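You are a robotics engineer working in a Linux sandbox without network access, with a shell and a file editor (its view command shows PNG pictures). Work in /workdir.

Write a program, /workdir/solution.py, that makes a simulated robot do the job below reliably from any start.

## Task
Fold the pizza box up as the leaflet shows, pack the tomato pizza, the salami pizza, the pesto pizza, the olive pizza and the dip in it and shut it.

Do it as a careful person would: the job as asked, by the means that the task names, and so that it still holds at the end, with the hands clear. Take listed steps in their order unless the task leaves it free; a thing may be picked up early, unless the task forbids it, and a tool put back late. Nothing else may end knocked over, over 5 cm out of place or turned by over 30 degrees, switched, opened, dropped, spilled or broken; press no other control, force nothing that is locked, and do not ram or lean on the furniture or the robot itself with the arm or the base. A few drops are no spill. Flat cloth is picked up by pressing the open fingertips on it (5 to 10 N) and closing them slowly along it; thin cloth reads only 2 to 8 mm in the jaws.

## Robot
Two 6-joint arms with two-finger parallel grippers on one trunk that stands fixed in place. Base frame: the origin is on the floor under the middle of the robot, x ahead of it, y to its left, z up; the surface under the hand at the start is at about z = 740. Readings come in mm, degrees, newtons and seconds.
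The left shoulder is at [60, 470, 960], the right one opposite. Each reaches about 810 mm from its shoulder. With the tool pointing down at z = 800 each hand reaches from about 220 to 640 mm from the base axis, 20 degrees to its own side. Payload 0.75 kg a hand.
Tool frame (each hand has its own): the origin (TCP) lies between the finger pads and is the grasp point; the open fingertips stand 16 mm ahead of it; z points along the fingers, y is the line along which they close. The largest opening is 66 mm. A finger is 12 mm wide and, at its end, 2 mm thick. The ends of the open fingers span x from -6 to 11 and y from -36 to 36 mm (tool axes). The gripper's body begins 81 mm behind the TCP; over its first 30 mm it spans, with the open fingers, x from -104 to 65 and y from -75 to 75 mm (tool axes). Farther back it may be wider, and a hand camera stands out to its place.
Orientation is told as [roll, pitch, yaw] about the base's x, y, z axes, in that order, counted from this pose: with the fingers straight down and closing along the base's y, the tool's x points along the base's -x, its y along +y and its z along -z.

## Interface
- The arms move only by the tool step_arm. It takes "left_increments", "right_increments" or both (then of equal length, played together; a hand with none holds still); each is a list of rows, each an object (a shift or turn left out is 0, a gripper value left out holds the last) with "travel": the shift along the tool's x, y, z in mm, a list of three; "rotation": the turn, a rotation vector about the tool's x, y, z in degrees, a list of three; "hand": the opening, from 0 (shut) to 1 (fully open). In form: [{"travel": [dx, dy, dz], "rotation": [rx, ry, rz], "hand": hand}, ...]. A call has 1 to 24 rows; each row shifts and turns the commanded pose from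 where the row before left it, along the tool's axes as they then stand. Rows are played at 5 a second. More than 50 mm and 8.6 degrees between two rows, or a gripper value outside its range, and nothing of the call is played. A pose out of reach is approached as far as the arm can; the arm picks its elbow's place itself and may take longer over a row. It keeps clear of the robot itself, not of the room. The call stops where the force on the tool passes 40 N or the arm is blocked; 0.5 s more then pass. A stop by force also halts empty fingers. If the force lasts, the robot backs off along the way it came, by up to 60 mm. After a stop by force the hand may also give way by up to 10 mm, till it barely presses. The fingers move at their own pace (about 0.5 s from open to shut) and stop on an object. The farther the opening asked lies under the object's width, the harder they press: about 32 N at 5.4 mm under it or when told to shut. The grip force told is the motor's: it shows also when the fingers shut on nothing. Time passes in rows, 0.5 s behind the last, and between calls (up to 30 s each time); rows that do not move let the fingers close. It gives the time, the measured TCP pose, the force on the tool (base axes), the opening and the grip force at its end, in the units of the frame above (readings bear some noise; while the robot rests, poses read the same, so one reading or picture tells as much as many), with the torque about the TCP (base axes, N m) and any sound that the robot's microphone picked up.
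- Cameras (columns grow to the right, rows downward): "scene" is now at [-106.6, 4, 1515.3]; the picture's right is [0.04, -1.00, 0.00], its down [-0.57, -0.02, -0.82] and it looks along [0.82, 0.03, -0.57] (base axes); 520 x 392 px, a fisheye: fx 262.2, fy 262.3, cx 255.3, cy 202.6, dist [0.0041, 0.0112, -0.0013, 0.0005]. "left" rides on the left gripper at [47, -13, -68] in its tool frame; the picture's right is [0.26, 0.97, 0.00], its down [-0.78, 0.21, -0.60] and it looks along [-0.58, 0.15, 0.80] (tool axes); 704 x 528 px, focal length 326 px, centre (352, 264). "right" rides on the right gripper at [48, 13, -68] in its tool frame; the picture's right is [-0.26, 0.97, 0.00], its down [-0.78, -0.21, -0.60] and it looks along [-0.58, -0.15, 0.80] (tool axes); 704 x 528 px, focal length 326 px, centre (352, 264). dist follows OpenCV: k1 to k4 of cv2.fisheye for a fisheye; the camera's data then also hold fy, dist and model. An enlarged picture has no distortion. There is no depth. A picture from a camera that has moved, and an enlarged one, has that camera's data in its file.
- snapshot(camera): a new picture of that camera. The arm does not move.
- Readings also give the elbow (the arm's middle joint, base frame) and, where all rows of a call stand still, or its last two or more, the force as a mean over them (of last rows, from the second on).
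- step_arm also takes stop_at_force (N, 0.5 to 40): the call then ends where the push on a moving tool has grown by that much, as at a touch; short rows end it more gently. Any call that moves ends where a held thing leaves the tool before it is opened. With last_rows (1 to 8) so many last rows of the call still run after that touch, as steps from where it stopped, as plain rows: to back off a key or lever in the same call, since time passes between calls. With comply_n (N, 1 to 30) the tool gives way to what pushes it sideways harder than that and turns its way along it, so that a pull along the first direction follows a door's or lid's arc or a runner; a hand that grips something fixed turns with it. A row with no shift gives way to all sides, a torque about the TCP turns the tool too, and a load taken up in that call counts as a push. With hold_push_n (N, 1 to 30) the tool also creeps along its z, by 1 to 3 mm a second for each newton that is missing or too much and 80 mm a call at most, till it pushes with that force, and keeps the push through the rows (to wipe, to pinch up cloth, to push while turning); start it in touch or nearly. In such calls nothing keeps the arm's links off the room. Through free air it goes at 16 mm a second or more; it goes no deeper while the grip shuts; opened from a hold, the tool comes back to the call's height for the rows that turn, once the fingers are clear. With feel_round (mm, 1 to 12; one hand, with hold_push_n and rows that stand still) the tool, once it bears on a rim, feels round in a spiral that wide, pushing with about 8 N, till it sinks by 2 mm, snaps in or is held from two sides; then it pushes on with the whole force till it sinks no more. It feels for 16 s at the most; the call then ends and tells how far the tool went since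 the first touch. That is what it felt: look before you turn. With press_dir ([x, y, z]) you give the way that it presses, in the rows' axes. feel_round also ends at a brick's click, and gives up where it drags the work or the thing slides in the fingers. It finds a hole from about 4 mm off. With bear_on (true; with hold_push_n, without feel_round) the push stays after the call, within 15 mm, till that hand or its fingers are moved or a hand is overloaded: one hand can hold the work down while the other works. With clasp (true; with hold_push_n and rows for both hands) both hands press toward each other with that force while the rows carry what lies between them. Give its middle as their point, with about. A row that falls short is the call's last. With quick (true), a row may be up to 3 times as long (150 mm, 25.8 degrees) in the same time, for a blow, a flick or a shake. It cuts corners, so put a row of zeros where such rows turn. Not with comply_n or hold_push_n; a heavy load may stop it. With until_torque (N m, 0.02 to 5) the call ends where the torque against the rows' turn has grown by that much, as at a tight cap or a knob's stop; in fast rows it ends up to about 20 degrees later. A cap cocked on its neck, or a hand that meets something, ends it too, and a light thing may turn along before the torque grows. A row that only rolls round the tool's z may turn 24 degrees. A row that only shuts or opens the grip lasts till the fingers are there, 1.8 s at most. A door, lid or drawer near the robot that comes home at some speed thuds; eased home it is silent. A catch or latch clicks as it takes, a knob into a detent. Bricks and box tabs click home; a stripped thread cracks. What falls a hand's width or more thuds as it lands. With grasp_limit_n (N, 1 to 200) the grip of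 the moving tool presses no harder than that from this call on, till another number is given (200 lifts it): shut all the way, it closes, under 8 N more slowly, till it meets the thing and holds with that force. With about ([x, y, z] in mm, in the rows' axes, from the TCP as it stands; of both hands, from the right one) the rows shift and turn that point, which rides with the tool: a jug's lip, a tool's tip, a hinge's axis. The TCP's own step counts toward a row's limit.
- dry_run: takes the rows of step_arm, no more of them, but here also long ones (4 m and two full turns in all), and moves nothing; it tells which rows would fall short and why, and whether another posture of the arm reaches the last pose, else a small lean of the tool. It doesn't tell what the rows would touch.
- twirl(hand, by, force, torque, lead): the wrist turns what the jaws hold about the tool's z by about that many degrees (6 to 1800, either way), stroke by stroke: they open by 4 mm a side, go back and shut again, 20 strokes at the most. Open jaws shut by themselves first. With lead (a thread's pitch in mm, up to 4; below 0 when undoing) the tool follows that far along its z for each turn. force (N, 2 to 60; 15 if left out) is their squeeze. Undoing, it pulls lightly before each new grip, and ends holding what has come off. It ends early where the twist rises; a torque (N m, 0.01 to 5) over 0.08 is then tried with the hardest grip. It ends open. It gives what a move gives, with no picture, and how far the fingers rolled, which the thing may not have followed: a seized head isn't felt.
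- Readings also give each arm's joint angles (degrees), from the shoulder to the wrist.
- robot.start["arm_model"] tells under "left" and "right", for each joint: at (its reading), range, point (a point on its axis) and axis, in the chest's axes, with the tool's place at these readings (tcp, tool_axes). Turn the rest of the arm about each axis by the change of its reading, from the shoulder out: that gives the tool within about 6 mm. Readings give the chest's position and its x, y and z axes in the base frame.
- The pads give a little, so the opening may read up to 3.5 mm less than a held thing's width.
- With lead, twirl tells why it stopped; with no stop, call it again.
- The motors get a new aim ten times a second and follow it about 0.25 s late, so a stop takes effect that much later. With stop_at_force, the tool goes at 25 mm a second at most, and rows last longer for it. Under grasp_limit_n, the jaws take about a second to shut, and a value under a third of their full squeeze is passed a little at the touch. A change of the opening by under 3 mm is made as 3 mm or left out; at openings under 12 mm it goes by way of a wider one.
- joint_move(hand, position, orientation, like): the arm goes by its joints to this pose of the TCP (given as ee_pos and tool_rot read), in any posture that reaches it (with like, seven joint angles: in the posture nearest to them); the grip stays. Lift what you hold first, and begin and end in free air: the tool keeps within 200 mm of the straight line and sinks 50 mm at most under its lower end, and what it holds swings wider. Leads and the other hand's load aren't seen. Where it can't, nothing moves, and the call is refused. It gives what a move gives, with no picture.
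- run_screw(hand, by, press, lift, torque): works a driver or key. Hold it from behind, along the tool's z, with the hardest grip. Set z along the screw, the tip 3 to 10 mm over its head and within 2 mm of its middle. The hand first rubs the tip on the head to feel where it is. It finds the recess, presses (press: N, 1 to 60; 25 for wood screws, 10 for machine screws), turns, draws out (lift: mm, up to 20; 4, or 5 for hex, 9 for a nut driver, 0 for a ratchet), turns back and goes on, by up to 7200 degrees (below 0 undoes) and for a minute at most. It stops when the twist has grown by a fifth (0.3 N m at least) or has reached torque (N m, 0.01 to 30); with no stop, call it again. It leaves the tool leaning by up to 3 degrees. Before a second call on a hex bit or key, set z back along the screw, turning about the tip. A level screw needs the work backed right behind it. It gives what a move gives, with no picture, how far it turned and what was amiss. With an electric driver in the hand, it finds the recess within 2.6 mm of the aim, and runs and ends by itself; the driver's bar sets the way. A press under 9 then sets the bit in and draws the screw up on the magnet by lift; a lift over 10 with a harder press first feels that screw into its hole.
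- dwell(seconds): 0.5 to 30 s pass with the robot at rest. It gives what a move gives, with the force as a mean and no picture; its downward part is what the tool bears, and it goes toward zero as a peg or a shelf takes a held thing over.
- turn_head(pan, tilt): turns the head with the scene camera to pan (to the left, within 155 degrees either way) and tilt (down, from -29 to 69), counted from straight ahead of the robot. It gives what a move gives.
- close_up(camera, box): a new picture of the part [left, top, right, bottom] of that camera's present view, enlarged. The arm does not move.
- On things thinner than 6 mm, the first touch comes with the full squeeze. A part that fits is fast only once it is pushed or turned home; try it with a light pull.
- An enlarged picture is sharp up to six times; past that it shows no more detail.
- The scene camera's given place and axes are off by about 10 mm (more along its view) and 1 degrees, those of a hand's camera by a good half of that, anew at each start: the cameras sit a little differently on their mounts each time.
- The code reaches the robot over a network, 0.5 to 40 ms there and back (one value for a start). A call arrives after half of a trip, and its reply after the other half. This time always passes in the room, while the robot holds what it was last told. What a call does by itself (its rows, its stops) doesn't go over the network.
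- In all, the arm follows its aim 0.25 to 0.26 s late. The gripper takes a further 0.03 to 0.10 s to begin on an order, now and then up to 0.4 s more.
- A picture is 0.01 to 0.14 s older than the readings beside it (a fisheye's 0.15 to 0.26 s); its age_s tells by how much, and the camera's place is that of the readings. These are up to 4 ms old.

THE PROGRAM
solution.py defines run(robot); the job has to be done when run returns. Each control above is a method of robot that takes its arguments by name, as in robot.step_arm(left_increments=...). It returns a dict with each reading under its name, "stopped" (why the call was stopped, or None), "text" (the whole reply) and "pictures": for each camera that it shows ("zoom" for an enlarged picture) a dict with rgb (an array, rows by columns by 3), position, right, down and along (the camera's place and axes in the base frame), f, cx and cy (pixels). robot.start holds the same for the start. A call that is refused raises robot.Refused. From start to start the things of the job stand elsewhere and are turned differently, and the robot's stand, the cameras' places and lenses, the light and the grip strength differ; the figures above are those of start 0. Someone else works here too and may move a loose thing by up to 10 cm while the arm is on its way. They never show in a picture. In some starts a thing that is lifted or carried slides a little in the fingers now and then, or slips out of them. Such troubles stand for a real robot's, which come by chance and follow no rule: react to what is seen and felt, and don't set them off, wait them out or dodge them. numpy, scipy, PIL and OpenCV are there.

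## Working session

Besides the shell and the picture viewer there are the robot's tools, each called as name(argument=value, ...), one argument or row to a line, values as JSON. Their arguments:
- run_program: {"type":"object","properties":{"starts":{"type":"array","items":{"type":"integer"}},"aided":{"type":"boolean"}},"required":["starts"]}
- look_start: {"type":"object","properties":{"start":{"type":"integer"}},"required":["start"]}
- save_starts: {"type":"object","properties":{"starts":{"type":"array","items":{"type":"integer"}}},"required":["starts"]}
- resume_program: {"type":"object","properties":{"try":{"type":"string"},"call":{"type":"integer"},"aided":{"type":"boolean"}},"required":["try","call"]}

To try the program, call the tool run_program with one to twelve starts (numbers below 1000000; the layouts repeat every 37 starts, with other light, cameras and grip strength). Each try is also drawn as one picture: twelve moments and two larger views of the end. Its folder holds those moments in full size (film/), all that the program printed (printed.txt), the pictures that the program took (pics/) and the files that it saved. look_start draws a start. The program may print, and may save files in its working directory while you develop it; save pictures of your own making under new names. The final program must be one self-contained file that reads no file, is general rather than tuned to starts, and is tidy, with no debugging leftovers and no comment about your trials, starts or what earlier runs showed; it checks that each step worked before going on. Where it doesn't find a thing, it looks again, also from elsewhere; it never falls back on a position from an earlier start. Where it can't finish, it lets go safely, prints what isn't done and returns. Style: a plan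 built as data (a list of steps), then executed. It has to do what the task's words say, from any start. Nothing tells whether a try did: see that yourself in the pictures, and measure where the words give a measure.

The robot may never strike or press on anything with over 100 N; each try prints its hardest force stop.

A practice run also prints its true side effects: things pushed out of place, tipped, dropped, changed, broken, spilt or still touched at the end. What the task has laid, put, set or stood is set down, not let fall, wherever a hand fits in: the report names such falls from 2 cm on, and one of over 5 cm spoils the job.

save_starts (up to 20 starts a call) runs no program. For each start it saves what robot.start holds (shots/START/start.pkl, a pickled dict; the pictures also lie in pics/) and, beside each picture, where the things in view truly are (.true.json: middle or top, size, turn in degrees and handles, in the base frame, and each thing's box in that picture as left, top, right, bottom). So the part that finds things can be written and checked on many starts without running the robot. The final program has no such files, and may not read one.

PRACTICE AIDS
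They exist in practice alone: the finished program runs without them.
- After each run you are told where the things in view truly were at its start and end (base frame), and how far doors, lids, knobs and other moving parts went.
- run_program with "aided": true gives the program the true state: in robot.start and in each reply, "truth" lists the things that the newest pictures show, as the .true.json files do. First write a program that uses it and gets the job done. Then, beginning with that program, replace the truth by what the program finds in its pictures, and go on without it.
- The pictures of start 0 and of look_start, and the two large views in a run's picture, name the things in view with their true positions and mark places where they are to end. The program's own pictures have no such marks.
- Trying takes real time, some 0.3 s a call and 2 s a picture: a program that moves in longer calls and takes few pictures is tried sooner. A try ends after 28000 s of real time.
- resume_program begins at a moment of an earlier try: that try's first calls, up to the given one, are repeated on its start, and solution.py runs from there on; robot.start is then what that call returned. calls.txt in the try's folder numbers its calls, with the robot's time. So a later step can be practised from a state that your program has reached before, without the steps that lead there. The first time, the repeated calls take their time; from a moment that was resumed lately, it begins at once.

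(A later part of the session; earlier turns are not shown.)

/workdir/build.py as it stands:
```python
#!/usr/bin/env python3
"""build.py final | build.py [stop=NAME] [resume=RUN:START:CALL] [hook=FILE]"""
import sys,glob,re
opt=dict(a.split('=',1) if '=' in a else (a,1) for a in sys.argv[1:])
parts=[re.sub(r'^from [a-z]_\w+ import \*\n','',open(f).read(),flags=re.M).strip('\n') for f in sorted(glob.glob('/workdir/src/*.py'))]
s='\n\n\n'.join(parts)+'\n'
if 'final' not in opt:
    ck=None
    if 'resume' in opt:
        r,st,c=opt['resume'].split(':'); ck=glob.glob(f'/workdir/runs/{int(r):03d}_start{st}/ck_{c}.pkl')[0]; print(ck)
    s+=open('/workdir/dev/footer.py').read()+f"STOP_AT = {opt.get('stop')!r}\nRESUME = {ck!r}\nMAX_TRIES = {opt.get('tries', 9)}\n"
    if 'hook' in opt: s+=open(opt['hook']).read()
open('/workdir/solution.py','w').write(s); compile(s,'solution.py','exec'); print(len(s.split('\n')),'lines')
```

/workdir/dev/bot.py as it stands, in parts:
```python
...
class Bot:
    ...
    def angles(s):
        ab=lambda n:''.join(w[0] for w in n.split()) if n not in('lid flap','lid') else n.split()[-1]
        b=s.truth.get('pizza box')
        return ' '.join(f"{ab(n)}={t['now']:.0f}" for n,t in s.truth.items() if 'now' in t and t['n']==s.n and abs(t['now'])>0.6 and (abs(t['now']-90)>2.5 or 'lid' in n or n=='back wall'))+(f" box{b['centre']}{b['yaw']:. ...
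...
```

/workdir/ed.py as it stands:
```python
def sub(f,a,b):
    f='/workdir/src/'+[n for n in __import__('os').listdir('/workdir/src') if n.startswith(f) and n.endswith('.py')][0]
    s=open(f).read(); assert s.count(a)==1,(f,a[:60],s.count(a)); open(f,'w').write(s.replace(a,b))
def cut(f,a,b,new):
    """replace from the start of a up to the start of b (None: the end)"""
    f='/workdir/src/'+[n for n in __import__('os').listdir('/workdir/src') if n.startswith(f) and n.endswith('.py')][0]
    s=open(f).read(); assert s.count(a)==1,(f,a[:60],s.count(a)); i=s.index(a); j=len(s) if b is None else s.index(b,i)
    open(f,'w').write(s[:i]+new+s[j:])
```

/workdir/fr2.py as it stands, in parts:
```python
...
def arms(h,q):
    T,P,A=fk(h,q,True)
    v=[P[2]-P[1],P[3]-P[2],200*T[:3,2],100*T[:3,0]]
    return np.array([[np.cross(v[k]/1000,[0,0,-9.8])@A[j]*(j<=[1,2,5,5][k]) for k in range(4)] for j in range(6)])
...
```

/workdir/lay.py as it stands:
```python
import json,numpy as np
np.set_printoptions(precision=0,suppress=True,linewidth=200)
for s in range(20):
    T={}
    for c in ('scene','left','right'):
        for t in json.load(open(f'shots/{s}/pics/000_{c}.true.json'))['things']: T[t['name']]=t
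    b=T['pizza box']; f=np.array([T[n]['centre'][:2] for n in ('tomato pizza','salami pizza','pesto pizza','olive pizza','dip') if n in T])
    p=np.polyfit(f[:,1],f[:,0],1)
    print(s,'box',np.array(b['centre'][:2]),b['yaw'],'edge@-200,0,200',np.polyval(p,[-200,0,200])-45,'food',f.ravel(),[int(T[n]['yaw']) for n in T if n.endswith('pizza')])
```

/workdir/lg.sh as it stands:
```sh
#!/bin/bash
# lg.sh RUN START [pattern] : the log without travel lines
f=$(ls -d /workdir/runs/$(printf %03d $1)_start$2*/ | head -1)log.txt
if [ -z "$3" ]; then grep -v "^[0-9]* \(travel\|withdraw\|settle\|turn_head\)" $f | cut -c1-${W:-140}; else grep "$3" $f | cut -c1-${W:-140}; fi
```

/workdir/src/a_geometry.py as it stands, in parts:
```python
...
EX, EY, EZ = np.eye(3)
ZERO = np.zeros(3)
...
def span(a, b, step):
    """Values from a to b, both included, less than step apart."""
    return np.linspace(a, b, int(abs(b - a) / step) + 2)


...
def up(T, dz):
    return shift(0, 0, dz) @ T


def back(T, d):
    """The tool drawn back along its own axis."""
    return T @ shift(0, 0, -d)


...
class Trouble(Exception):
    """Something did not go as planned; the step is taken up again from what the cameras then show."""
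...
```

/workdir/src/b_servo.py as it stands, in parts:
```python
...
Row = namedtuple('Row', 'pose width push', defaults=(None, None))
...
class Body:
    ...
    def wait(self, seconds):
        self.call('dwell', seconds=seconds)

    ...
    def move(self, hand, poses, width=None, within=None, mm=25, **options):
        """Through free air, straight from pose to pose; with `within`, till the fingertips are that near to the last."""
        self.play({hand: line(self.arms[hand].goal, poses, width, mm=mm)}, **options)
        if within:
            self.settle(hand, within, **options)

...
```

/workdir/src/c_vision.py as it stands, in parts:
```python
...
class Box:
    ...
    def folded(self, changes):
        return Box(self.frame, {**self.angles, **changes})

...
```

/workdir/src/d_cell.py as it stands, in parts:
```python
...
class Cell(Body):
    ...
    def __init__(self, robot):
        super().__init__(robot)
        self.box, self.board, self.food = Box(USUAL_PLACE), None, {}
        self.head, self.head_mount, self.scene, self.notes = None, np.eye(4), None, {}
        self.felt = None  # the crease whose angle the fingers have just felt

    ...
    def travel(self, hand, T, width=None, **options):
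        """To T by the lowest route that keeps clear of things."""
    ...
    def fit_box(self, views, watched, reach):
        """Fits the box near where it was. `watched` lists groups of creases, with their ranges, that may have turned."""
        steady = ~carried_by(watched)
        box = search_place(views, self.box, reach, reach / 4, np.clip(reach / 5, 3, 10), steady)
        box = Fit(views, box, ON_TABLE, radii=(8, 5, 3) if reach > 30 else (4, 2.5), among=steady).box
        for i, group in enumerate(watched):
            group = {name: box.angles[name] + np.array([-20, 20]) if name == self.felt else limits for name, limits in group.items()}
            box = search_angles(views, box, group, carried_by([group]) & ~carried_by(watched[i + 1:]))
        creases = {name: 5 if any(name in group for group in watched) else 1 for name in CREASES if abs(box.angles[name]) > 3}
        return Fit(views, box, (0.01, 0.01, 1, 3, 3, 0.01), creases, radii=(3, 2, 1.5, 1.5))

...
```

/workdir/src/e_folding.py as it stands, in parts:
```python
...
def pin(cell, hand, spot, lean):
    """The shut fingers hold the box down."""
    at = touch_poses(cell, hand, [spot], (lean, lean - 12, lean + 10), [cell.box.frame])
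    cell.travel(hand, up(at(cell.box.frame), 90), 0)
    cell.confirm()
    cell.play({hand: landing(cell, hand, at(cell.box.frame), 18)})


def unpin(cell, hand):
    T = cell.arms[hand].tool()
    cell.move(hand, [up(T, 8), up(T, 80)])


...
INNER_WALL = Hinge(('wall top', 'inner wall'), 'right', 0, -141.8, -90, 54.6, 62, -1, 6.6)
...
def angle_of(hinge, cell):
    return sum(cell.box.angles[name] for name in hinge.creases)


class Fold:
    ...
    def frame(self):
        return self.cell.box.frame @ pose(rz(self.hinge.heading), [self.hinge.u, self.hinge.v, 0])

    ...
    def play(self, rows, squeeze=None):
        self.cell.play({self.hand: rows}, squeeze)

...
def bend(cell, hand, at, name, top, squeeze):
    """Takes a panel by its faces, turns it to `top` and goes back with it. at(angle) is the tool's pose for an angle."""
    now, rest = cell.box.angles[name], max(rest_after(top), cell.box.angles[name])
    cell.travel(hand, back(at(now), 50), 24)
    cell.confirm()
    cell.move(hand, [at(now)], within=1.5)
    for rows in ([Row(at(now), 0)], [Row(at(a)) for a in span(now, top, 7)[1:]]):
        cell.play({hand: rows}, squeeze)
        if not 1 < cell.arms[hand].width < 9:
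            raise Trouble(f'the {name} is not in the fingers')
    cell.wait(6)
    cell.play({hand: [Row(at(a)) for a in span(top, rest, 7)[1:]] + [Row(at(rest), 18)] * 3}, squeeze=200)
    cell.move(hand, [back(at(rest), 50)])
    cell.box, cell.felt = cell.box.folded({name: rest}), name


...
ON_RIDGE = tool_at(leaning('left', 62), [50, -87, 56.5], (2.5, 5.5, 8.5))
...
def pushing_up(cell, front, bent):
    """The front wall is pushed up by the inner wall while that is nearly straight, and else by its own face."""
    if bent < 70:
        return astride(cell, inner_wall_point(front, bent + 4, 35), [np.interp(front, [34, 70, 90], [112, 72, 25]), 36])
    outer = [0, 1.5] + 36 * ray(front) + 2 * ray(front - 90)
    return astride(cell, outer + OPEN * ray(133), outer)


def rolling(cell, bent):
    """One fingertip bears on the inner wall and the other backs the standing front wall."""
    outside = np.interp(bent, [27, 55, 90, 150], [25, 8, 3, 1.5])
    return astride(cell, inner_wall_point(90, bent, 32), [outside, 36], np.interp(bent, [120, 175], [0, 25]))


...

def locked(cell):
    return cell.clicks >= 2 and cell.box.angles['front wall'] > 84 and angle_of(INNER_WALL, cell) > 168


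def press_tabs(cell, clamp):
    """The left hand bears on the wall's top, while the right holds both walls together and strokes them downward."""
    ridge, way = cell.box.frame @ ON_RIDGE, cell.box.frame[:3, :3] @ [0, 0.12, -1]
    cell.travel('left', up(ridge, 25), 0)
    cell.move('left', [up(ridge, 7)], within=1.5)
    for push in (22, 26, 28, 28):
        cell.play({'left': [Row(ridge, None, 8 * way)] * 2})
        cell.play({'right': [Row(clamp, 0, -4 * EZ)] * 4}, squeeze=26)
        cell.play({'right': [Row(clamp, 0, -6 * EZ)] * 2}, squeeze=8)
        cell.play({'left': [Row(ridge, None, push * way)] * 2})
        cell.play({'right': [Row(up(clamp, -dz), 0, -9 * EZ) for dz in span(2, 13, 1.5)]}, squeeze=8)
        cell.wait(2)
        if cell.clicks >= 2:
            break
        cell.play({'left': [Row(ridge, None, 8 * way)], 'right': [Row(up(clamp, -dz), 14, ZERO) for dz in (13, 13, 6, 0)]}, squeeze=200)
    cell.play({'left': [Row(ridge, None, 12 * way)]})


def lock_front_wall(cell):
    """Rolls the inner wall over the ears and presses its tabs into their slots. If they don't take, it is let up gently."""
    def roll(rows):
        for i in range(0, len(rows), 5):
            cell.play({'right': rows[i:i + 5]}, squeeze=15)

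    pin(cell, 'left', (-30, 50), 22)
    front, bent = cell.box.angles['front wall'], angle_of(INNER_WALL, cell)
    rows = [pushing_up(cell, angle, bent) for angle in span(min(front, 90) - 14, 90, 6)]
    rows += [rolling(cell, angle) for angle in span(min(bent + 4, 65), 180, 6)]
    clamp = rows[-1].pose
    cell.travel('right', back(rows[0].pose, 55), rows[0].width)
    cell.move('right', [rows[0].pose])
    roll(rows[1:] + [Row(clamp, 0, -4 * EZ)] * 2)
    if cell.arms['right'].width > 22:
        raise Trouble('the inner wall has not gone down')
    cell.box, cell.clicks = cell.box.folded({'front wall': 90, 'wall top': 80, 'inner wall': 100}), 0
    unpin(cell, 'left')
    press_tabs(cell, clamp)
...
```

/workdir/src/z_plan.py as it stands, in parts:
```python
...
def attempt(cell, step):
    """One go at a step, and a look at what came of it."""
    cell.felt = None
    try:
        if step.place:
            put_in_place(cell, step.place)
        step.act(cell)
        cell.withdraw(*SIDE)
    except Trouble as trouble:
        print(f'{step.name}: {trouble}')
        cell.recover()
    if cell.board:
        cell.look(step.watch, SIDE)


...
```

```bash
cd /workdir; W=175 ./lg.sh 86 2 | head -60; python3 lay.py
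```

```text
447 ==== ATTEMPT roll the inner wall in and lock its tabs fw=48 wt=1 iw=22 fs=89 ffe=90 fbe=88 ns=87 nfe=90 nbe=88 box371,-49,742,7,0
449 LOOK [373.3 -48.4 740. ] 7.3 d[2.3 0.6] 0.3 m344/0 rms0.31
450 pin l:e[ 0.5  3.1 -0.1] F[-1.  3. 18.] w0.0 g17.4 box371,-49,741,7,0 
452 lock_front_wall r:e[-1.3  0.3  1.1] F[-2. -1.  2.] w54.9 g0.1 box371,-50,741,7,0 
453 roll r:e[0.  0.7 0.3] F[-3. -1.  1.] w65.2 g0.1 fw=66 
454 roll r:e[ 1.  1. -0.] F[-2. -3.  1.] w58.2 g0.0 fw=90 wt=3 iw=24 
455 roll r:e[2.5 0.4 1.7] F[-2. -5.  3.] w52.1 g0.1 wt=10 iw=36 
456 roll r:e[ 2.5 -0.1  4.5] F[-0. -4.  1.] w48.7 g0.1 wt=22 iw=47 
457 roll r:e[2.3 1.5 4.3] F[-2. -4.  4.] w37.5 g0.0 wt=24 iw=76 
458 roll r:e[-0.6  0.3  2.6] F[-5. -8.  6.] w26.3 g2.9 wt=20 iw=115 
459 roll r:e[2.7 2.6 8.7] F[-2. -2.  8.] w17.4 g12.9 wt=24 iw=129 
460 roll r:e[2.9 3.5 8.4] F[-0. -2. 17.] w14.0 g12.5 wt=36 iw=127 
461 unpin l:e[-2.   1.3  0.1] F[ 0.  1. -3.] w0.0 g17.3 wt=46 iw=124 
463 press_tabs l:e[-2.4  0.9 -1.6] F[-2.  3.  2.] w0.0 g16.5 wt=59 iw=120 
465 press_tabs l:e[-1.5  1.7 -1.6] F[-3.  4. 10.] w0.0 g16.9 wt=60 iw=119 box371,-50,742,7,0 
466 press_tabs r:e[3.1 0.5 4.7] F[ 2.  0. 15.] w8.1 g23.7  
467 press_tabs r:e[2.9 0.4 3.7] F[ 3. -0. 12.] w8.7 g9.1  
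468 press_tabs l:e[-1.5  2.8 -3.8] F[-3.  1. 20.] w0.0 g17.1 wt=80 iw=100 ns=89 heard: click, click 
469 press_tabs r:e[-0.6 -0.  -0.5] F[ 1. -0. 10.] w9.5 g6.8 wt=81 iw=99 box371,-50,741,7,0 
470 press_tabs wt=83 iw=97 
471 press_tabs l:e[-1.8  2.9 -4.1] F[ 0. -0. 13.] w0.0 g16.4 box371,-50,742,7,0 
472 lock_front_wall r:e[0.3 3.1 4.4] F[ 0.  0. -2.] w26.0 g0.1 box371,-50,741,7,0 
473 lock_front_wall r:e[0.9 2.2 2.2] F[ 2.  2. -1.] w26.0 g0.1  
474 unpin l:e[-1.5 -0.9  4.3] F[ 2. -2. -2.] w0.0 g17.6 wt=82 box369,-48,742,7,0 
481 LOOK [372.1 -47.3 740. ] 7.4 d[3.1 0.7] 0.4 m717/0 rms0.39 fw=91.1(90) wt=7.7(82) iw=86.9(97)
481 ==== RESULT 447 roll the inner wall in a fw=91(90) wt=8(82) iw=87(97)  t72
481 ==== ATTEMPT roll the inner wall in and lock its tabs fw=90 wt=82 iw=97 fs=89 ffe=90 fbe=88 ns=89 nfe=90 nbe=88 box369,-48,742,7,0
483 LOOK [372.4 -47.  740. ] 7.5 d[3.4 1. ] 0.5 m258/0 rms0.32 wt=7.7(82) iw=86.9(97)
484 pin l:e[-3.4  3.7 -0.1] F[-3.  4. 20.] w0.0 g18.4 box369,-48,741,7,0 
486 lock_front_wall r:e[-0.5  0.3  0.2] F[-2. -1.  0.] w66.1 g0.0 box370,-49,741,7,0 
487 roll r:e[0.  2.1 2.5] F[-1. -1. -3.] w51.0 g0.1  
488 roll r:e[-0.8  0.5  0.3] F[-2. -3.  1.] w42.8 g0.0  
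489 roll r:e[-0.7 -0.3 -0.3] F[-2. -3.  2.] w30.5 g0.8  
490 roll r:e[ 1.9 -0.1  2.5] F[ 3.  2. -1.] w19.3 g0.7 wt=81 iw=98 
491 roll r:e[3.8 0.7 5.4] F[ 2. -3. 15.] w8.7 g15.3 fw=90 iw=100 
492 roll r:e[3.8 0.8 5.4] F[ 1. -4. 15.] w8.7 g15.5  
493 unpin l:e[-3.1  2.3  1.4] F[-0.  0. -1.] w0.0 g18.3 box370,-48,741,7,0 
495 press_tabs l:e[-2.   2.   1.2] F[-2.  3.  3.] w0.0 g18.4  
499 press_tabs l:e[-2.4  3.  -3.9] F[-6.  9. 14.] w0.0 g18.5 box370,-48,742,7,0 
500 press_tabs r:e[4.  0.5 5.3] F[ 1. -4. 18.] w9.0 g15.7  
501 press_tabs r:e[3.9 0.4 5.1] F[ 4. -2. 20.] w9.0 g15.8  
502 press_tabs l:e[-2.2  2.9 -4.1] F[-2.  2. 23.] w0.0 g18.2  
503 press_tabs r:e[ 0.4  0.1 -0.8] F[ 2. -1. 12.] w9.5 g7.8 wt=84 iw=97 
504 press_tabs  
505 press_tabs l:e[-2.5  2.6 -3.9] F[-1.  1. -1.] w0.0 g17.6 r:e[0.5 4.6 3.1] F[ 2.  2. -2.] w14.0 g0.1 fw=90 wt=82 box372,-46,742,6,0 
506 press_tabs l:e[-2.3  2.8 -3.6] F[-1.  2. -1.] w0.0 g17.8  
507 press_tabs r:e[0.4 3.6 3.8] F[ 0.  2. 11.] w8.7 g23.9 iw=98 box371,-46,741,6,0 
508 press_tabs r:e[0.3 3.3 3.5] F[ 2.  2. 12.] w9.2 g8.4  
509 press_tabs l:e[-1.9  3.9 -4.3] F[-3.  1. 25.] w0.0 g18.3 fw=90 wt=84 iw=96 box371,-46,742,6,0 
510 press_tabs r:e[-2.2  2.3 -1.2] F[ 1.  2. 10.] w9.5 g6.4  
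511 press_tabs  
512 press_tabs l:e[-2.7  2.5 -4. ] F[-0.  0.  0.] w0.0 g18.0 r:e[-0.   4.7  3.7] F[ 0.  2. -3.] w14.3 g0.1 fw=90 
513 press_tabs l:e[-3.1  2.2 -4. ] F[ 0. -0. -1.] w0.0 g18.7  
514 press_tabs r:e[-0.6  3.2  4.1] F[ 3.  5. 10.] w8.7 g23.8 wt=83 iw=97 box370,-46,742,7,0 
515 press_tabs r:e[-0.5  2.9  4.1] F[ 2.  2. 10.] w9.2 g8.4  
516 press_tabs l:e[-2.8  3.1 -4.4] F[-3.  0. 26.] w0.0 g18.4 wt=85 iw=95 
517 press_tabs r:e[-1.6  2.5  1.5] F[-1.  1. 12.] w9.5 g8.9  
518 press_tabs  
519 press_tabs l:e[-3.7  2.9 -4. ] F[-0.  0.  2.] w0.0 g17.8 r:e[-0.3  3.2  2. ] F[ 1. -0. -3.] w14.0 g0.1 box370,-46,741,7,0 
520 press_tabs l:e[-3.7  2.9 -3.9] F[0. 0. 0.] w0.0 g18.4 box370,-46,742,7,0 
0 box [ 361. -110.] -4.0 edge@-200,0,200 [542. 556. 571.] food [ 613.  162.  606.   64.  599.  -34.  592. -131.  586. -222.] [-91, -96, -92, -97]
1 box [ 339. -141.] 2.0 edge@-200,0,200 [553. 547. 542.] food [ 591.   44.  594.  -53.  596. -151.  599. -249.  601. -340.] [-86, -91, -87, -92]
2 box [271.   4.] 1.0 edge@-200,0,200 [482. 482. 483.] food [ 528.  186.  528.   88.  527.  -10.  527. -108.  527. -199.] [-87, -92, -88, -93]
3 box [300.  58.] -5.0 edge@-200,0,200 [476. 493. 511.] food [ 552.  160.  544.   63.  535.  -35.  527. -132.  519. -223.] [-92, -97, -93, -98]
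4 box [ 317. -108.] 17.0 edge@-200,0,200 [478. 483. 487.] food [ 533.  209.  530.  111.  528.   13.  526.  -85.  524. -176.] [-88, -93, -89, -94]
5 box [ 291. -103.] -3.0 edge@-200,0,200 [509. 514. 519.] food [ 563.  164.  560.   66.  558.  -32.  556. -130.  553. -221.] [-88, -93, -89, -94]
6 box [316. -44.] 19.0 edge@-200,0,200 [485. 503. 521.] food [ 569.  228.  560.  130.  551.   32.  542.  -65.  534. -156.] [-92, -97, -93, -98]
7 box [ 297. -101.] 14.0 edge@-200,0,200 [504. 493. 483.] food [ 524.  266.  530.  168.  535.   70.  540.  -27.  544. -118.] [-84, -89, -85, -90]
8 box [348. -74.] -21.0 edge@-200,0,200 [516. 543. 569.] food [ 605.  129.  592.   32.  579.  -65.  566. -162.  554. -252.] [-95, -100, -96, -101]
9 box [ 320. -123.] 12.0 edge@-200,0,200 [523. 522. 521.] food [ 567.   25.  567.  -73.  568. -171.  568. -269.  569. -360.] [-87, -92, -88, -93]
10 box [301. -15.] 29.0 edge@-200,0,200 [517. 500. 483.] food [ 522.  266.  531.  169.  539.   71.  547.  -27.  555. -117.] [-82, -87, -83, -88]
11 box [289.  62.] -27.0 edge@-200,0,200 [515. 507. 499.] food [ 563. -284.  559. -186.  555.  -88.  552.   10.  548.  101.] [95, 90, 94, 89]
12 box [314. -48.] 16.0 edge@-200,0,200 [512. 529. 545.] food [ 555. -228.  563. -131.  571.  -33.  579.   65.  586.  155.] [88, 83, 87, 82]
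13 box [ 386. -163.] -9.0 edge@-200,0,200 [542. 542. 543.] food [ 588.  207.  587.  109.  587.   11.  587.  -87.  587. -178.] [-87, -92, -88, -93]
14 box [337.  64.] 6.0 edge@-200,0,200 [547. 560. 573.] food [ 620.  228.  614.  131.  607.   33.  601.  -65.  595. -156.] [-91, -96, -92, -97]
15 box [290.   2.] 19.0 edge@-200,0,200 [519. 494. 470.] food [ 511.  230.  523.  132.  535.   35.  547.  -62.  558. -152.] [-80, -85, -81, -86]
16 box [290. -12.] 28.0 edge@-200,0,200 [475. 486. 497.] food [ 542.  204.  537.  106.  532.    8.  526.  -90.  521. -181.] [-90, -95, -91, -96]
17 box [311. -78.] -11.0 edge@-200,0,200 [499. 496. 494.] food [ 540.   71.  542.  -27.  543. -125.  544. -223.  545. -314.] [-86, -91, -87, -92]
18 box [ 325. -169.] 18.0 edge@-200,0,200 [491. 476. 462.] food [ 518.   46.  525.  -52.  532. -150.  539. -247.  546. -338.] [-83, -88, -84, -89]
19 box [ 331. -119.] 13.0 edge@-200,0,200 [508. 498. 488.] food [ 536.  141.  541.   43.  546.  -55.  550. -153.  555. -244.] [-84, -89, -85, -90]
```

```bash
cd /workdir; cat > /tmp/e.py <<'EOF'
import sys; sys.path.insert(0,'/workdir')
from ed import *
sub('d',"self.felt = None  # the crease whose angle the fingers have just felt","self.felt = ()  # the creases whose angles the fingers have just felt")
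sub('d',"if name == self.felt else","if name in self.felt else")
sub('e',"cell.box, cell.felt = cell.box.folded({name: rest}), name","cell.box, cell.felt = cell.box.folded({name: rest}), [name]")
sub('z',"    cell.felt = None\n","    cell.felt = ()\n")
cut('e',"def locked(cell):",None,'''def locked(cell):
    """Both tabs have clicked and the wall has stayed up."""
    return cell.clicks >= 2 and cell.box.angles['front wall'] > 84


def press_tabs(cell, clamp):
    """The left hand bears on the wall's top, while the right holds both walls together and strokes them downward."""
    ridge, way = cell.box.frame @ ON_RIDGE, cell.box.frame[:3, :3] @ [0, 0.12, -1]
    cell.travel('left', up(ridge, 25), 0)
    cell.move('left', [up(ridge, 7)], within=1.5)
    for push in (22, 26, 28, 28):
        cell.play({'left': [Row(ridge, None, 10 * way)] * 2})
        cell.play({'right': [Row(clamp, 0, -4 * EZ)] * 4}, squeeze=26)
        cell.play({'right': [Row(clamp, 0, -6 * EZ)] * 2}, squeeze=8)
        cell.play({'left': [Row(ridge, None, push * way)] * 2})
        cell.play({'right': [Row(up(clamp, -dz), 0, -9 * EZ) for dz in span(2, 13, 1.5)]}, squeeze=8)
        cell.wait(2)
        if cell.clicks >= 2:
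            break
        cell.play({'left': [Row(ridge, None, 10 * way)], 'right': [Row(up(clamp, -dz), 14, ZERO) for dz in (13, 13, 6, 0)]}, squeeze=200)
    cell.play({'left': [Row(ridge, None, 12 * way)]})


def lock_front_wall(cell):
    """Rolls the inner wall over the ears and presses its tabs into their slots. If they don't take, it is let up gently."""
    def roll(rows):
        for i in range(0, len(rows), 5):
            cell.play({'right': rows[i:i + 5]}, squeeze=15)

    front, bent = cell.box.angles['front wall'], angle_of(INNER_WALL, cell)
    if front < 84:
        cell.clicks = 0
    pin(cell, 'left', (-30, 50), 22)
    rows = [pushing_up(cell, angle, bent) for angle in span(min(front, 90) - 14, 90, 6)]
    rows += [rolling(cell, angle) for angle in span(min(bent + 4, 65), 180, 6)]
    clamp = rows[-1].pose
    cell.travel('right', back(rows[0].pose, 55), rows[0].width)
    cell.move('right', [rows[0].pose])
    roll(rows[1:] + [Row(clamp, 0, -4 * EZ)] * 2)
    if cell.arms['right'].width > 22:
        raise Trouble('the inner wall has not gone down')
    cell.box = cell.box.folded({'front wall': 90, 'wall top': 83, 'inner wall': 97})
    unpin(cell, 'left')
    press_tabs(cell, clamp)
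    if cell.clicks >= 2:
        cell.felt = INNER_WALL.creases
        cell.play({'right': [Row(up(clamp, -10), 26, ZERO)] * 3}, squeeze=200)
    else:
        roll([rolling(cell, angle) for angle in span(170, 90, 8)] + [pushing_up(cell, angle, 90) for angle in span(90, 35, 8)])
    cell.move('right', [back(cell.arms['right'].goal, 70)])
    unpin(cell, 'left')
''')
EOF
python3 /tmp/e.py; ./build.py resume=83:2:447 tries=3
```

```text
/workdir/runs/083_start2/ck_447.pkl
1798 lines
```

resume_program(
  try="083_start2",
  call=447,
  aided=true,
)

```text
start 2: the program ran to its end; ended at 991 s after 165 calls; force stops 0; side effects: none; picture: runs/087_start2/film.png
truly, at the start (base frame, mm): pizza box middle [271.0, 4.0, 741.0], turned 1.0 degrees; tomato pizza middle [528.0, 186.0, 759.0], turned -87.0 degrees; pizza box inside top [271.0, 5.0, 743.0], turned 1.0 degrees; salami pizza middle [528.0, 88.0, 759.0], turned -92.0 degrees; pesto pizza middle [527.0, -10.0, 759.0], turned -88.0 degrees; olive pizza middle [527.0, -108.0, 759.0], turned -93.0 degrees; dip middle [527.0, -199.0, 763.0], turned -90.0 degrees; pizza box wall top middle [273.0, -141.0, 741.0], turned to -0.0 degrees (shut 90.0, open 0.0); pizza box front wall middle [273.0, -113.0, 741.0], turned to -0.0 degrees (shut 90.0, open 0.0); pizza box right front ear middle [384.0, -112.0, 741.0], turned to -0.0 degrees (shut 90.0, open 0.0); pizza box inner wall middle [274.0, -169.0, 741.0], turned to 0.0 degrees (shut 90.0, open 0.0); pizza box right side middle [382.0, 6.0, 741.0], turned to 0.0 degrees (shut 90.0, open 0.0); pizza box back wall middle [268.0, 120.0, 741.0], turned to -0.0 degrees (shut 90.0, open 0.0); pizza box right back ear middle [380.0,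 122.0, 741.0], turned to 0.0 degrees (shut 90.0, open 0.0); pizza box right lid wing middle [368.0, 237.0, 741.0], turned to 0.0 degrees (shut 90.0, open 0.0); pizza box lid middle [266.0, 232.0, 741.0], turned to 0.0 degrees (shut 90.0, open 0.0)
truly, at the end (base frame, mm): pizza box middle [291.0, -93.0, 742.0], turned 5.0 degrees; tomato pizza middle [529.0, 186.0, 759.0], turned -87.0 degrees; pizza box inside top [291.0, -91.0, 743.0], turned 5.0 degrees; salami pizza middle [528.0, 88.0, 759.0], turned -92.0 degrees; pesto pizza middle [528.0, -10.0, 759.0], turned -88.0 degrees; olive pizza middle [527.0, -108.0, 759.0], turned -93.0 degrees; dip middle [527.0, -199.0, 763.0], turned -90.0 degrees; battery barrel middle [298.0, -397.0, 783.0], turned -90.0 degrees; microphone handle middle [418.0, -407.0, 792.0], turned -90.0 degrees; pizza box wall top middle [300.0, -181.0, 792.0], turned to 74.5 degrees (shut 90.0, open 0.0); pizza box front wall middle [300.0, -184.0, 767.0], turned to 89.7 degrees (shut 90.0, open 0.0); pizza box inner wall middle [299.0, -177.0, 769.0], turned to 104.4 degrees (shut 90.0, open 0.0); pizza box right front ear middle [357.0, -175.0, 767.0], turned to 89.6 degrees (shut 90.0, open 0.0); cell holder middle [298.0, -437.0, 753.0], turned -90.0 degrees; pizza box left front ear middle [242.0, -186.0, 767.0], turned to 89.6 degrees (shut 90.0, open 0.0); pizza box lid flap middle [259.0, 239.0, 751.0], turned to 27.5 degrees (shut 90.0, open 0.0)
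truly, parts that move: pizza box wall top turns from 90 (shut) to 0 (open) degrees: -0 at the start, -0 to 83.3 on the way, 74.5 at the end; pizza box front wall turns from 90 (shut) to 0 (open) degrees: -0 at the start, -0 to 90.5 on the way, 89.7 at the end; pizza box right front ear turns from 90 (shut) to 0 (open) degrees: -0 at the start, -0 to 90.1 on the way, 89.6 at the end; pizza box inner wall turns from 90 (shut) to 0 (open) degrees: 0 at the start, 0 to 130 on the way, 104.4 at the end; pizza box right side turns from 90 (shut) to 0 (open) degrees: 0 at the start, 0 to 89 on the way, 89 at the end; pizza box back wall turns from 90 (shut) to 0 (open) degrees: -0 at the start, -0 to -0 on the way, 0 at the end; pizza box right back ear turns from 90 (shut) to 0 (open) degrees: 0 at the start, 0 to 88.4 on the way, 88.2 at the end; pizza box right lid wing turns from 90 (shut) to 0 (open) degrees: 0 at the start, 0 to 0.3 on the way, 0.3 at the end
calls 612 first not done: raise the back wall and the lid
```

```bash
cd /workdir; W=175 ./lg.sh 87 2 | tail -n +22 | head -120; cat runs/087_start2/printed.txt
```

```text
474 press_tabs l:e[ 0.7  3.  -4.1] F[-1.  2. 13.] w0.0 g17.5 fw=90 
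475 lock_front_wall r:e[0.  1.1 1. ] F[-0.  0. -3.] w26.3 g0.1 box371,-50,742,8,0 
476 lock_front_wall r:e[ 0.5 -1.4 -1.8] F[ 2.  2. -2.] w26.3 g0.1  
477 unpin l:e[-0.   1.  -6.1] F[ 0. -0. -3.] w0.0 g17.4 wt=82 box370,-49,742,8,0 
488 LOOK [372.9 -47.8 740. ] 7.9 d[2.9 1.2] -0.1 m759/0 rms0.39 fw=90.3(90) wt=88.0(82) iw=102.7(97)
488 ==== RESULT 447 roll the inner wall in a fw=90(90) wt=88(82) iw=103(97) ok t68
488 ==== ATTEMPT lift the flap fw=90 wt=82 iw=97 fs=89 ffe=90 fbe=88 ns=89 nfe=90 nbe=88 box370,-49,742,8,0
490 LOOK [373.1 -47.6 740. ] 7.9 d[3.1 1.4] -0.1 m318/0 rms0.30 wt=88.0(82) iw=102.7(97)
491 hold_wall r:e[-1.6 -0.3  0.4] F[0. 0. 2.] w33.9 g0.0  
493 hold_wall r:e[ 0.4  0.6 -0. ] F[ 0. -0.  1.] w8.7 g16.2 iw=99 box370,-48,742,8,0 
494 hold_wall r:e[ 0.5  0.5 -0. ] F[-2.  0.  7.] w8.7 g15.9  
495 slide_by_wall r:e[-0.6  1.5  0. ] F[ 2.  3. -1.] w8.7 g16.9 box353,-127,742,2,0 
496 release_wall r:e[-0.3  1.  -0.6] F[ 0. -1. -2.] w29.7 g0.0 wt=80 
501 LOOK [ 355.8 -126.6  740. ] 2.6 d[2.8 0.4] 0.6 m806/0 rms0.36 wt=87.5(80) iw=102.2(99)
504 LOOK [ 356.  -126.5  740. ] 2.6 d[3.  0.5] 0.6 m360/0 rms0.30 wt=87.5(80) iw=102.2(99)
505 pry l:e[-1.2 -0.4  0.1] F[0. 0. 2.] w61.9 g0.0  
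506 pry l:e[-1.4  0.4 -0.7] F[-4.  5. 14.] w53.8 g0.6 box353,-129,742,2,0 
507 bear_down l:e[-1.4  0.1 -0. ] F[-1.  0. 21.] w53.8 g0.1  
508 roll_edge l:e[-1.2  0.1 -0. ] F[-4.  6. 25.] w52.9 g11.5 flap=2 
509 roll_edge l:e[-1.1  0.4 -0.2] F[-6.  8. 24.] w52.6 g10.6 flap=10 
510 roll_edge l:e[-0.8  0.4 -0. ] F[-5.  7. 26.] w52.1 g9.4 flap=18 
511 roll_edge l:e[-0.9  0.2 -0. ] F[-6.  8. 27.] w51.5 g11.0 flap=26 
512 roll_edge l:e[-1.   0.1 -0.1] F[-5.  8. 27.] w50.7 g9.5 flap=33 
513 roll_edge l:e[-1.   0.1 -0.1] F[-5.  7. 26.] w49.6 g10.1 flap=41 
514 roll_edge l:e[-1.   1.5 -0.8] F[-4.  8. 27.] w46.8 g9.8 flap=47 
515 roll_edge l:e[-1.2  2.8 -0.1] F[-4. 10. 28.] w45.9 g10.8 flap=50 
516 hold l:e[-1.3  3.1 -0.1] F[-5. 10. 23.] w45.4 g9.4  
517 hold  
518 let_go l:e[ 0.1 -1.5 -0. ] F[ 3. -4.  1.] w66.1 g0.1 flap=25 box354,-134,742,2,0 
519 let_go l:e[ 0.9  1.8 -0.9] F[-0.  0. -2.] w66.1 g0.0  
524 LOOK [ 356.6 -133.   740. ] 2.3 d[2.6 1. ] 0.3 m820/0 rms0.37 wt=87.4(80) iw=102.1(99) flap=24.7(25)
524 ==== RESULT 488 lift the flap flap=25(25) ok t120
524 ==== ATTEMPT raise the back wall and the lid fw=90 wt=80 iw=99 flap=25 fs=89 ffe=90 fbe=88 ns=89 nfe=90 nbe=88 box354,-134,742,2,0
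526 LOOK [ 357.  -132.9  740. ] 2.4 d[3.  1.1] 0.4 m316/0 rms0.30 wt=87.4(80) iw=102.1(99)
527 hold_wall r:e[-1.3  0.5  1.4] F[1. 0. 2.] w33.6 g0.0  
529 hold_wall r:e[-0.9 -0.6 -0.6] F[-1. -0.  1.] w8.7 g16.9 iw=100 
530 hold_wall r:e[-0.9 -0.6 -0.6] F[1. 0. 6.] w8.7 g17.0 box353,-134,741,2,0 
531 slide_by_wall r:e[ 0.4 -0.4 -0.3] F[ 2.  2. -2.] w8.7 g16.8 box292,-91,742,5,0 
532 release_wall r:e[0.6 0.8 0.7] F[-1.  0. -3.] w29.7 g0.0 wt=78 
537 LOOK [294.1 -89.9 740. ] 4.8 d[2.1 1.1] -0.2 m634/3 rms0.37 wt=87.7(78)
539 LOOK [294.  -90.4 740. ] 4.8 d[2.  0.6] -0.2 m165/3 rms0.25 wt=87.7(78)
540 hold_wall r:e[-2.3  0.6  0.5] F[ 1. -0.  1.] w33.6 g0.0  
542 hold_wall r:e[ 0.9 -0.2 -0.2] F[-0. -0.  2.] w8.7 g17.3 iw=102 
543 hold_wall r:e[ 0.9 -0.2 -0.2] F[1. 0. 2.] w8.7 g17.0  
546 raise_lid l:e[-0.3  0.4  1.9] F[-1.  0.  1.] w40.0 g0.1  
548 raise_lid l:e[0.8 0.7 0.2] F[-1.  1.  3.] w40.0 g0.0  
549 raise_lid l:e[-0.1  0.3 -0.7] F[-0.  1. -2.] w40.0 g0.1 flap=26 
550 raise_lid l:e[-0.4  1.2 -2.1] F[-2.  2. -2.] w40.0 g0.1  
551 raise_lid l:e[ 1.3  0.  -0.9] F[-2.  6. -2.] w40.0 g0.1  
552 raise_lid  
553 raise_lid l:e[ 0.2 -2.1  0.1] F[ 1. -0.  2.] w40.0 g0.1  
554 raise_lid l:e[ 0.4 -1.5 -1.9] F[ 3. -0. -1.] w40.0 g0.0  
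555 release_wall r:e[ 0.3 -1.9  0.3] F[-1. -0. -1.] w29.7 g0.1 wt=77 
562 LOOK [294.1 -90.7 740. ] 5.0 d[2.1 0.3] 0.0 m584/2 rms0.36 wt=87.7(77) bw=1.3(0) lid=-1.4(0) flap=24.0(26)
562 ==== RESULT 524 raise the back wall and  bw=1(0) lid=-1(0) flap=24(26)  t199
562 ==== ATTEMPT raise the back wall and the lid fw=90 wt=77 iw=102 flap=26 fs=89 ffe=90 fbe=88 ns=89 nfe=90 nbe=88 box292,-91,742,5,0
564 LOOK [293.9 -91.2 740. ] 5.0 d[ 1.9 -0.2] 0.0 m165/2 rms0.26 wt=87.7(77)
565 hold_wall r:e[-1.6 -0.8 -1.2] F[1. 0. 2.] w33.6 g0.1  
569 hold_wall r:e[ 0.2 -0.2 -0.9] F[-1. -0.  0.] w8.7 g16.6 iw=104 box292,-92,742,5,0 
570 hold_wall r:e[ 0.3 -0.5 -1.1] F[ 0. -0.  6.] w8.7 g17.1  
573 raise_lid l:e[0.8 0.4 0.4] F[-1.  1.  2.] w40.0 g0.1  
574 raise_lid l:e[ 0.7  0.2 -0.4] F[-1.  1.  2.] w40.0 g0.4 flap=27 box292,-92,741,5,0 
575 raise_lid l:e[ 0.5  1.4 -1.1] F[ 1. -0. -2.] w40.0 g0.2 box292,-92,742,5,0 
576 raise_lid l:e[-1.4  0.9 -2.8] F[-0.  3. -0.] w40.0 g0.0  
577 raise_lid l:e[-0.2 -0.5 -2.9] F[-3.  6. -2.] w40.0 g0.0  
578 raise_lid  
579 raise_lid l:e[-0.  -0.9  2.1] F[0. 0. 2.] w40.0 g0.1  
580 raise_lid l:e[-0.1 -0.2  0.4] F[ 2. -1. -1.] w40.0 g0.0  
581 release_wall r:e[ 0.8  0.1 -1.3] F[-1. -0. -3.] w29.7 g0.1 wt=76 
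588 LOOK [294.5 -91.6 740. ] 5.3 d[2.5 0.4] 0.3 m580/2 rms0.34 wt=87.7(76) bw=1.3(0) lid=-1.4(0) flap=24.5(26)
588 ==== RESULT 562 raise the back wall and  bw=1(0) lid=-1(0) flap=25(26)  t257
588 ==== ATTEMPT raise the back wall and the lid fw=90 wt=76 iw=103 flap=26 fs=89 ffe=90 fbe=88 ns=89 nfe=90 nbe=88 box292,-92,742,5,0
590 LOOK [294.2 -92.1 740. ] 5.3 d[ 2.2 -0.1] 0.3 m166/2 rms0.27 wt=87.7(76)
591 hold_wall r:e[-1.3  0.3 -1.5] F[0. 0. 1.] w33.6 g0.1  
593 hold_wall r:e[ 0.2  0.1 -0.5] F[ 0.  1. -0.] w8.7 g17.0 iw=105 box291,-93,742,5,0 
594 hold_wall r:e[-0.   0.  -0.6] F[ 1.  0. 10.] w8.7 g16.6  
597 raise_lid l:e[-0.3 -0.9 -0.3] F[-2.  0.  2.] w40.0 g0.0  
598 raise_lid l:e[-0.5  0.2 -0.9] F[-1.  1.  2.] w40.0 g0.1 flap=27 
599 raise_lid l:e[-0.4 -1.7 -0.3] F[ 1. -1. -2.] w40.0 g0.0  
600 raise_lid l:e[-0.6  0.5 -3.9] F[-1.  2.  0.] w40.0 g0.1  
601 raise_lid l:e[ 0.   0.4 -3.4] F[-3.  6. -1.] w40.0 g0.1  
602 raise_lid  
603 raise_lid l:e[-0.6 -1.9 -0. ] F[-1. -1.  1.] w40.0 g0.1  
604 raise_lid l:e[-0.7 -2.3 -0.3] F[ 3. -2. -1.] w40.0 g0.0  
605 release_wall r:e[-1.3 -0.7 -3.6] F[-0.  0. -2.] w29.7 g0.0 wt=74 
612 LOOK [293.6 -91.5 740. ] 5.6 d[2.6 1.5] 0.6 m564/6 rms0.39 wt=87.7(74) bw=1.3(0) lid=-1.4(0) flap=25.6(28)
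612 ==== RESULT 588 raise the back wall and  bw=1(0) lid=-1(0) flap=26(28)  t320
612 END fw=90 wt=74 iw=104 flap=28 fs=89 ffe=90 fbe=88 ns=89 nfe=90 nbe=88 box291,-93,742,5,0
calls 612 first not done: raise the back wall and the lid
```

View /workdir/runs/087_start2/film.png

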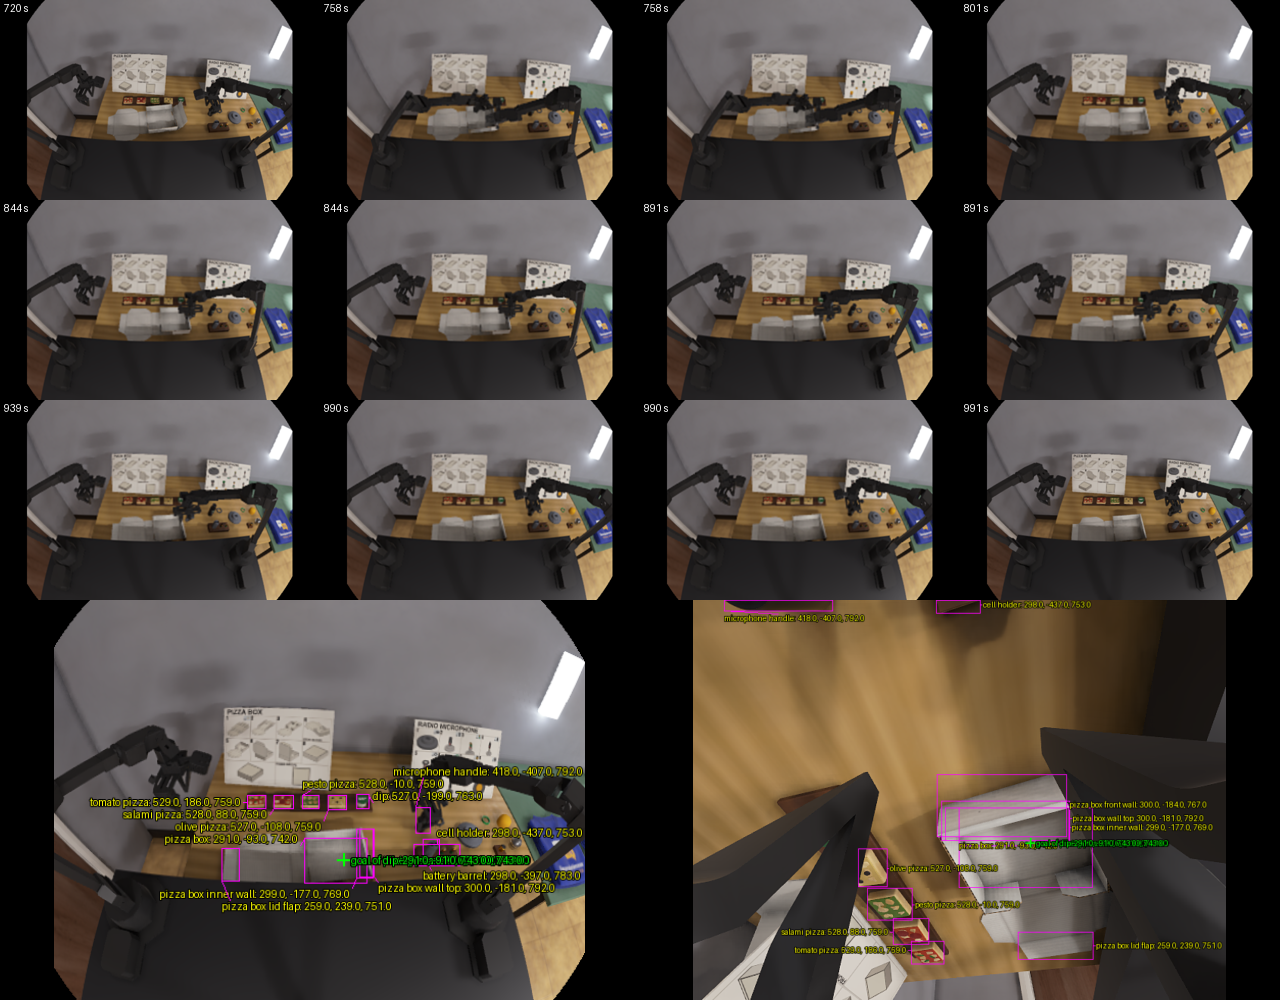

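```bash
cd /workdir; grep -n "def " dev/ops.py | head -60; grep -n -i "lid" dev/ops.py | head -30; grep -l "lid" runs/0[56]*/solution.py | head -30
```

```text
3:def P3(T,p): return (T@np.r_[p,1.])[:3]
4:def up(T,dz): return T_of(I3,[0,0,dz])@T
5:def shift(*p): return T_of(I3,p)
6:def low_x(R): return 2.5+5*np.clip(-R[2,0]*8,-1,1)
7:def st(b,tag,*hs):
9:def free(b,h,Ts,w=None,tol=None,**kw):
15:def wait(b,t): b.call('dwell',seconds=t)
16:def span(a,c,step): return np.linspace(a,c,int(abs(c-a)/step)+2)
17:def ray(a): return np.array([cosd(a),sind(a)])
18:def set_of(th,n=1): return 0.65*(th-12*n)
19:def face(a,L,th,knee=0,r=None):
22:def opening(a,L,th,phi,knee=0):
27:def rolling(a,L,th0,th1,knee=0,step=6):
33:def pressing(a,L,th0,th1,knee=0,step=6):
41:    def __init__(s,b,h,H,L,ys,knee=0,be=0,key=None): s.__dict__.update(locals()); s.arm=b.arm[h]; s.off=np.zeros(3)
42:    def rot(s,phi): return Ry(-phi)@Rx(s.be)@frame([0,0,-1],y=[s.ys,0,0])
43:    def byB(s,t,w,x,z): R=s.rot(-t); return s.H@at(R,[s.L+x,0,z],(low_x(R),s.ys*w/2,16.5))
44:    def byA(s,a,phi,w,z=3.5): R=s.rot(phi); return shift(*s.off)@s.H@at(R,[-a,0,z+1.5*max(sind(phi),0)],(low_x(R),-s.ys*w/2,16.5))
45:    def force(s,x,z): return s.H[:3,:3]@[-x,0,-z]
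46:    def tipA(s): T=inv(s.H)@s.arm.true(); return P3(T,[low_x(T),-s.ys*s.arm.width/2,16.5])
47:    def log(s,tag): print(s.b.n,tag,'A',s.tipA(),'F',s.arm.force@s.H[:3,:3],'w',s.arm.width,'g',s.b.r[s.h+'_grasp_force'],s.b.angles())
48:    def rebase(s,a,phi):
51:    def run(s,a,path,F,per=4,**kw):
56:    def pry(s,a=9,top=40):
62:    def bear(s,a,phi,w):
64:    def roll(s,a,phis,per,least,sq=11,pull=2):
76:    def again(s,th,a=8):
80:    def release(s,a,phi,w):
83:    def stroke(s,a,path,hold=4):
87:    def place(s,a,phi,w):
90:def fold(b,h,where,L,ys,key,knee=0,goal=88,tries=7,amax=99):
101:def pin(b,h,B,p,R,F=14,w=0):
104:def unpin(b,h,dz=70): free(b,h,[up(b.arm[h].true(),8),up(b.arm[h].true(),dz)])
106:def lean(h,deg,yaw=0): return Rx(deg*SIDE[h])@Rz(yaw)@R0
107:def both(b,goals,w=None,F=Z,step=25,**kw):
114:def drag(b,B,G,spots={'right':(0,-60),'left':(0,190)},P=7):
127:def park(b,*hs): both(b,{h:[PARK[h]] for h in hs})
128:def look(b,cam='scene'):
130:def crease(B,yaw,*p): return B@T_of(Rz(yaw),[*p,0])
132:def reach(h,T):
135:def ear(b,h,B,su,sv,side,now,top=146,r=42,z=36,tilt=0):
150:def travel(b,h,T,w=None):
158:def chain(fw,wt,iw,r):
161:def raise_front(b,h,B,iw,t0=48,s=22,top=92):
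169:def roll_front(b,h,B,fw,iw,zB=36,t0=47):
171:    def pose(a,wt,iw,r,xB,F):
180:def ready(b,h,B):
184:def lidpt(beta,gam,s,d=-1.5): return np.array([91.5,1.5])+50*ray(beta)+s*ray(gam)+d*ray(gam+90)
185:def flappt(beta,gam,th,r,d=-1.5): return lidpt(beta,gam,173.3,0)+r*ray(gam+th)+d*ray(gam+th+90)
186:def plane(B,p,lam,y=0,z=16.5,u=0):
189:def lift_lid(b,B,th,top=62):
195:def swing(b,B,s0,keys,w=54):
197:    def pose(gam,s,lam,d): return plane(B,lidpt(min(gam,90),gam,s,d),lam,-w/2)
202:def lift_lid(b,B,th,top=90,w=40):
204:    def T(be,k=1,d=-1.5): return plane(B,flappt(be,be+10*k,th+7*k,24,d),np.interp(be,[0,20,90],[50,50,12]),w/2)
212:def lid_frame(B,bw,lid): return B@about([0,91.5,1.5],[1,0,0],bw)@about([0,141.5,1.5],[1,0,0],lid)
213:def wing_grip(Lf,su,th,f,al=25,r=24,v=284):
215:def wing_pinch(Lf,su,th,f,al=28,rho=29,v=276):
219:def now(b,k): return b.truth[k]['now']
220:def lift_lid(b,B,th,top=90,w=40):
184:def lidpt(beta,gam,s,d=-1.5): return np.array([91.5,1.5])+50*ray(beta)+s*ray(gam)+d*ray(gam+90)
185:def flappt(beta,gam,th,r,d=-1.5): return lidpt(beta,gam,173.3,0)+r*ray(gam+th)+d*ray(gam+th+90)
187:    """hand leaning lam toward the lid end, the point (2.5,y,z) of the tool at p=(v,z)"""
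189:def lift_lid(b,B,th,top=62):
194:    free(b,h,T(set_of(top),45)); st(b,'lid',h)
197:    def pose(gam,s,lam,d): return plane(B,lidpt(min(gam,90),gam,s,d),lam,-w/2)
202:def lift_lid(b,B,th,top=90,w=40):
209:    b.play({h:[(T(x,(x-30)/(top-30)),None,Z) for x in span(top,30,5)]}); st(b,'lid',h)
210:    free(b,h,T(30,0)@shift(0,15,-45)); st(b,'lid',h)
212:def lid_frame(B,bw,lid): return B@about([0,91.5,1.5],[1,0,0],bw)@about([0,141.5,1.5],[1,0,0],lid)
220:def lift_lid(b,B,th,top=90,w=40):
227:    b.play({h:[(T(x,(x-30)/(top-30)),None,Z) for x in span(top,30,5)]}); st(b,'lid',h)
228:    free(b,h,T(30,0)@shift(0,15,-45)); st(b,'lid',h)
230:    h='left'; Lf=lid_frame(look(b),now(b,'back wall'),now(b,'lid')); T=lambda a:wing_grip(Lf,su,a,-1)
238:    h='left'; Lf=lid_frame(look(b),now(b,'back wall'),now(b,'lid')); th=now(b,('right' if su>0 else 'left')+' lid wing'); T=lambda a:wing_pinch(Lf,su,a,-1)
runs/055_start0/solution.py
runs/056_start0/solution.py
runs/057_start0/solution.py
runs/058_start0/solution.py
runs/059_start0/solution.py
runs/060_start0/solution.py
runs/061_start0/solution.py
runs/062_start0/solution.py
runs/063_start0/solution.py
runs/064_start0/solution.py
runs/065_start0/solution.py
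runs/066_start0/solution.py
runs/067_start0/solution.py
runs/068_start0/solution.py
```

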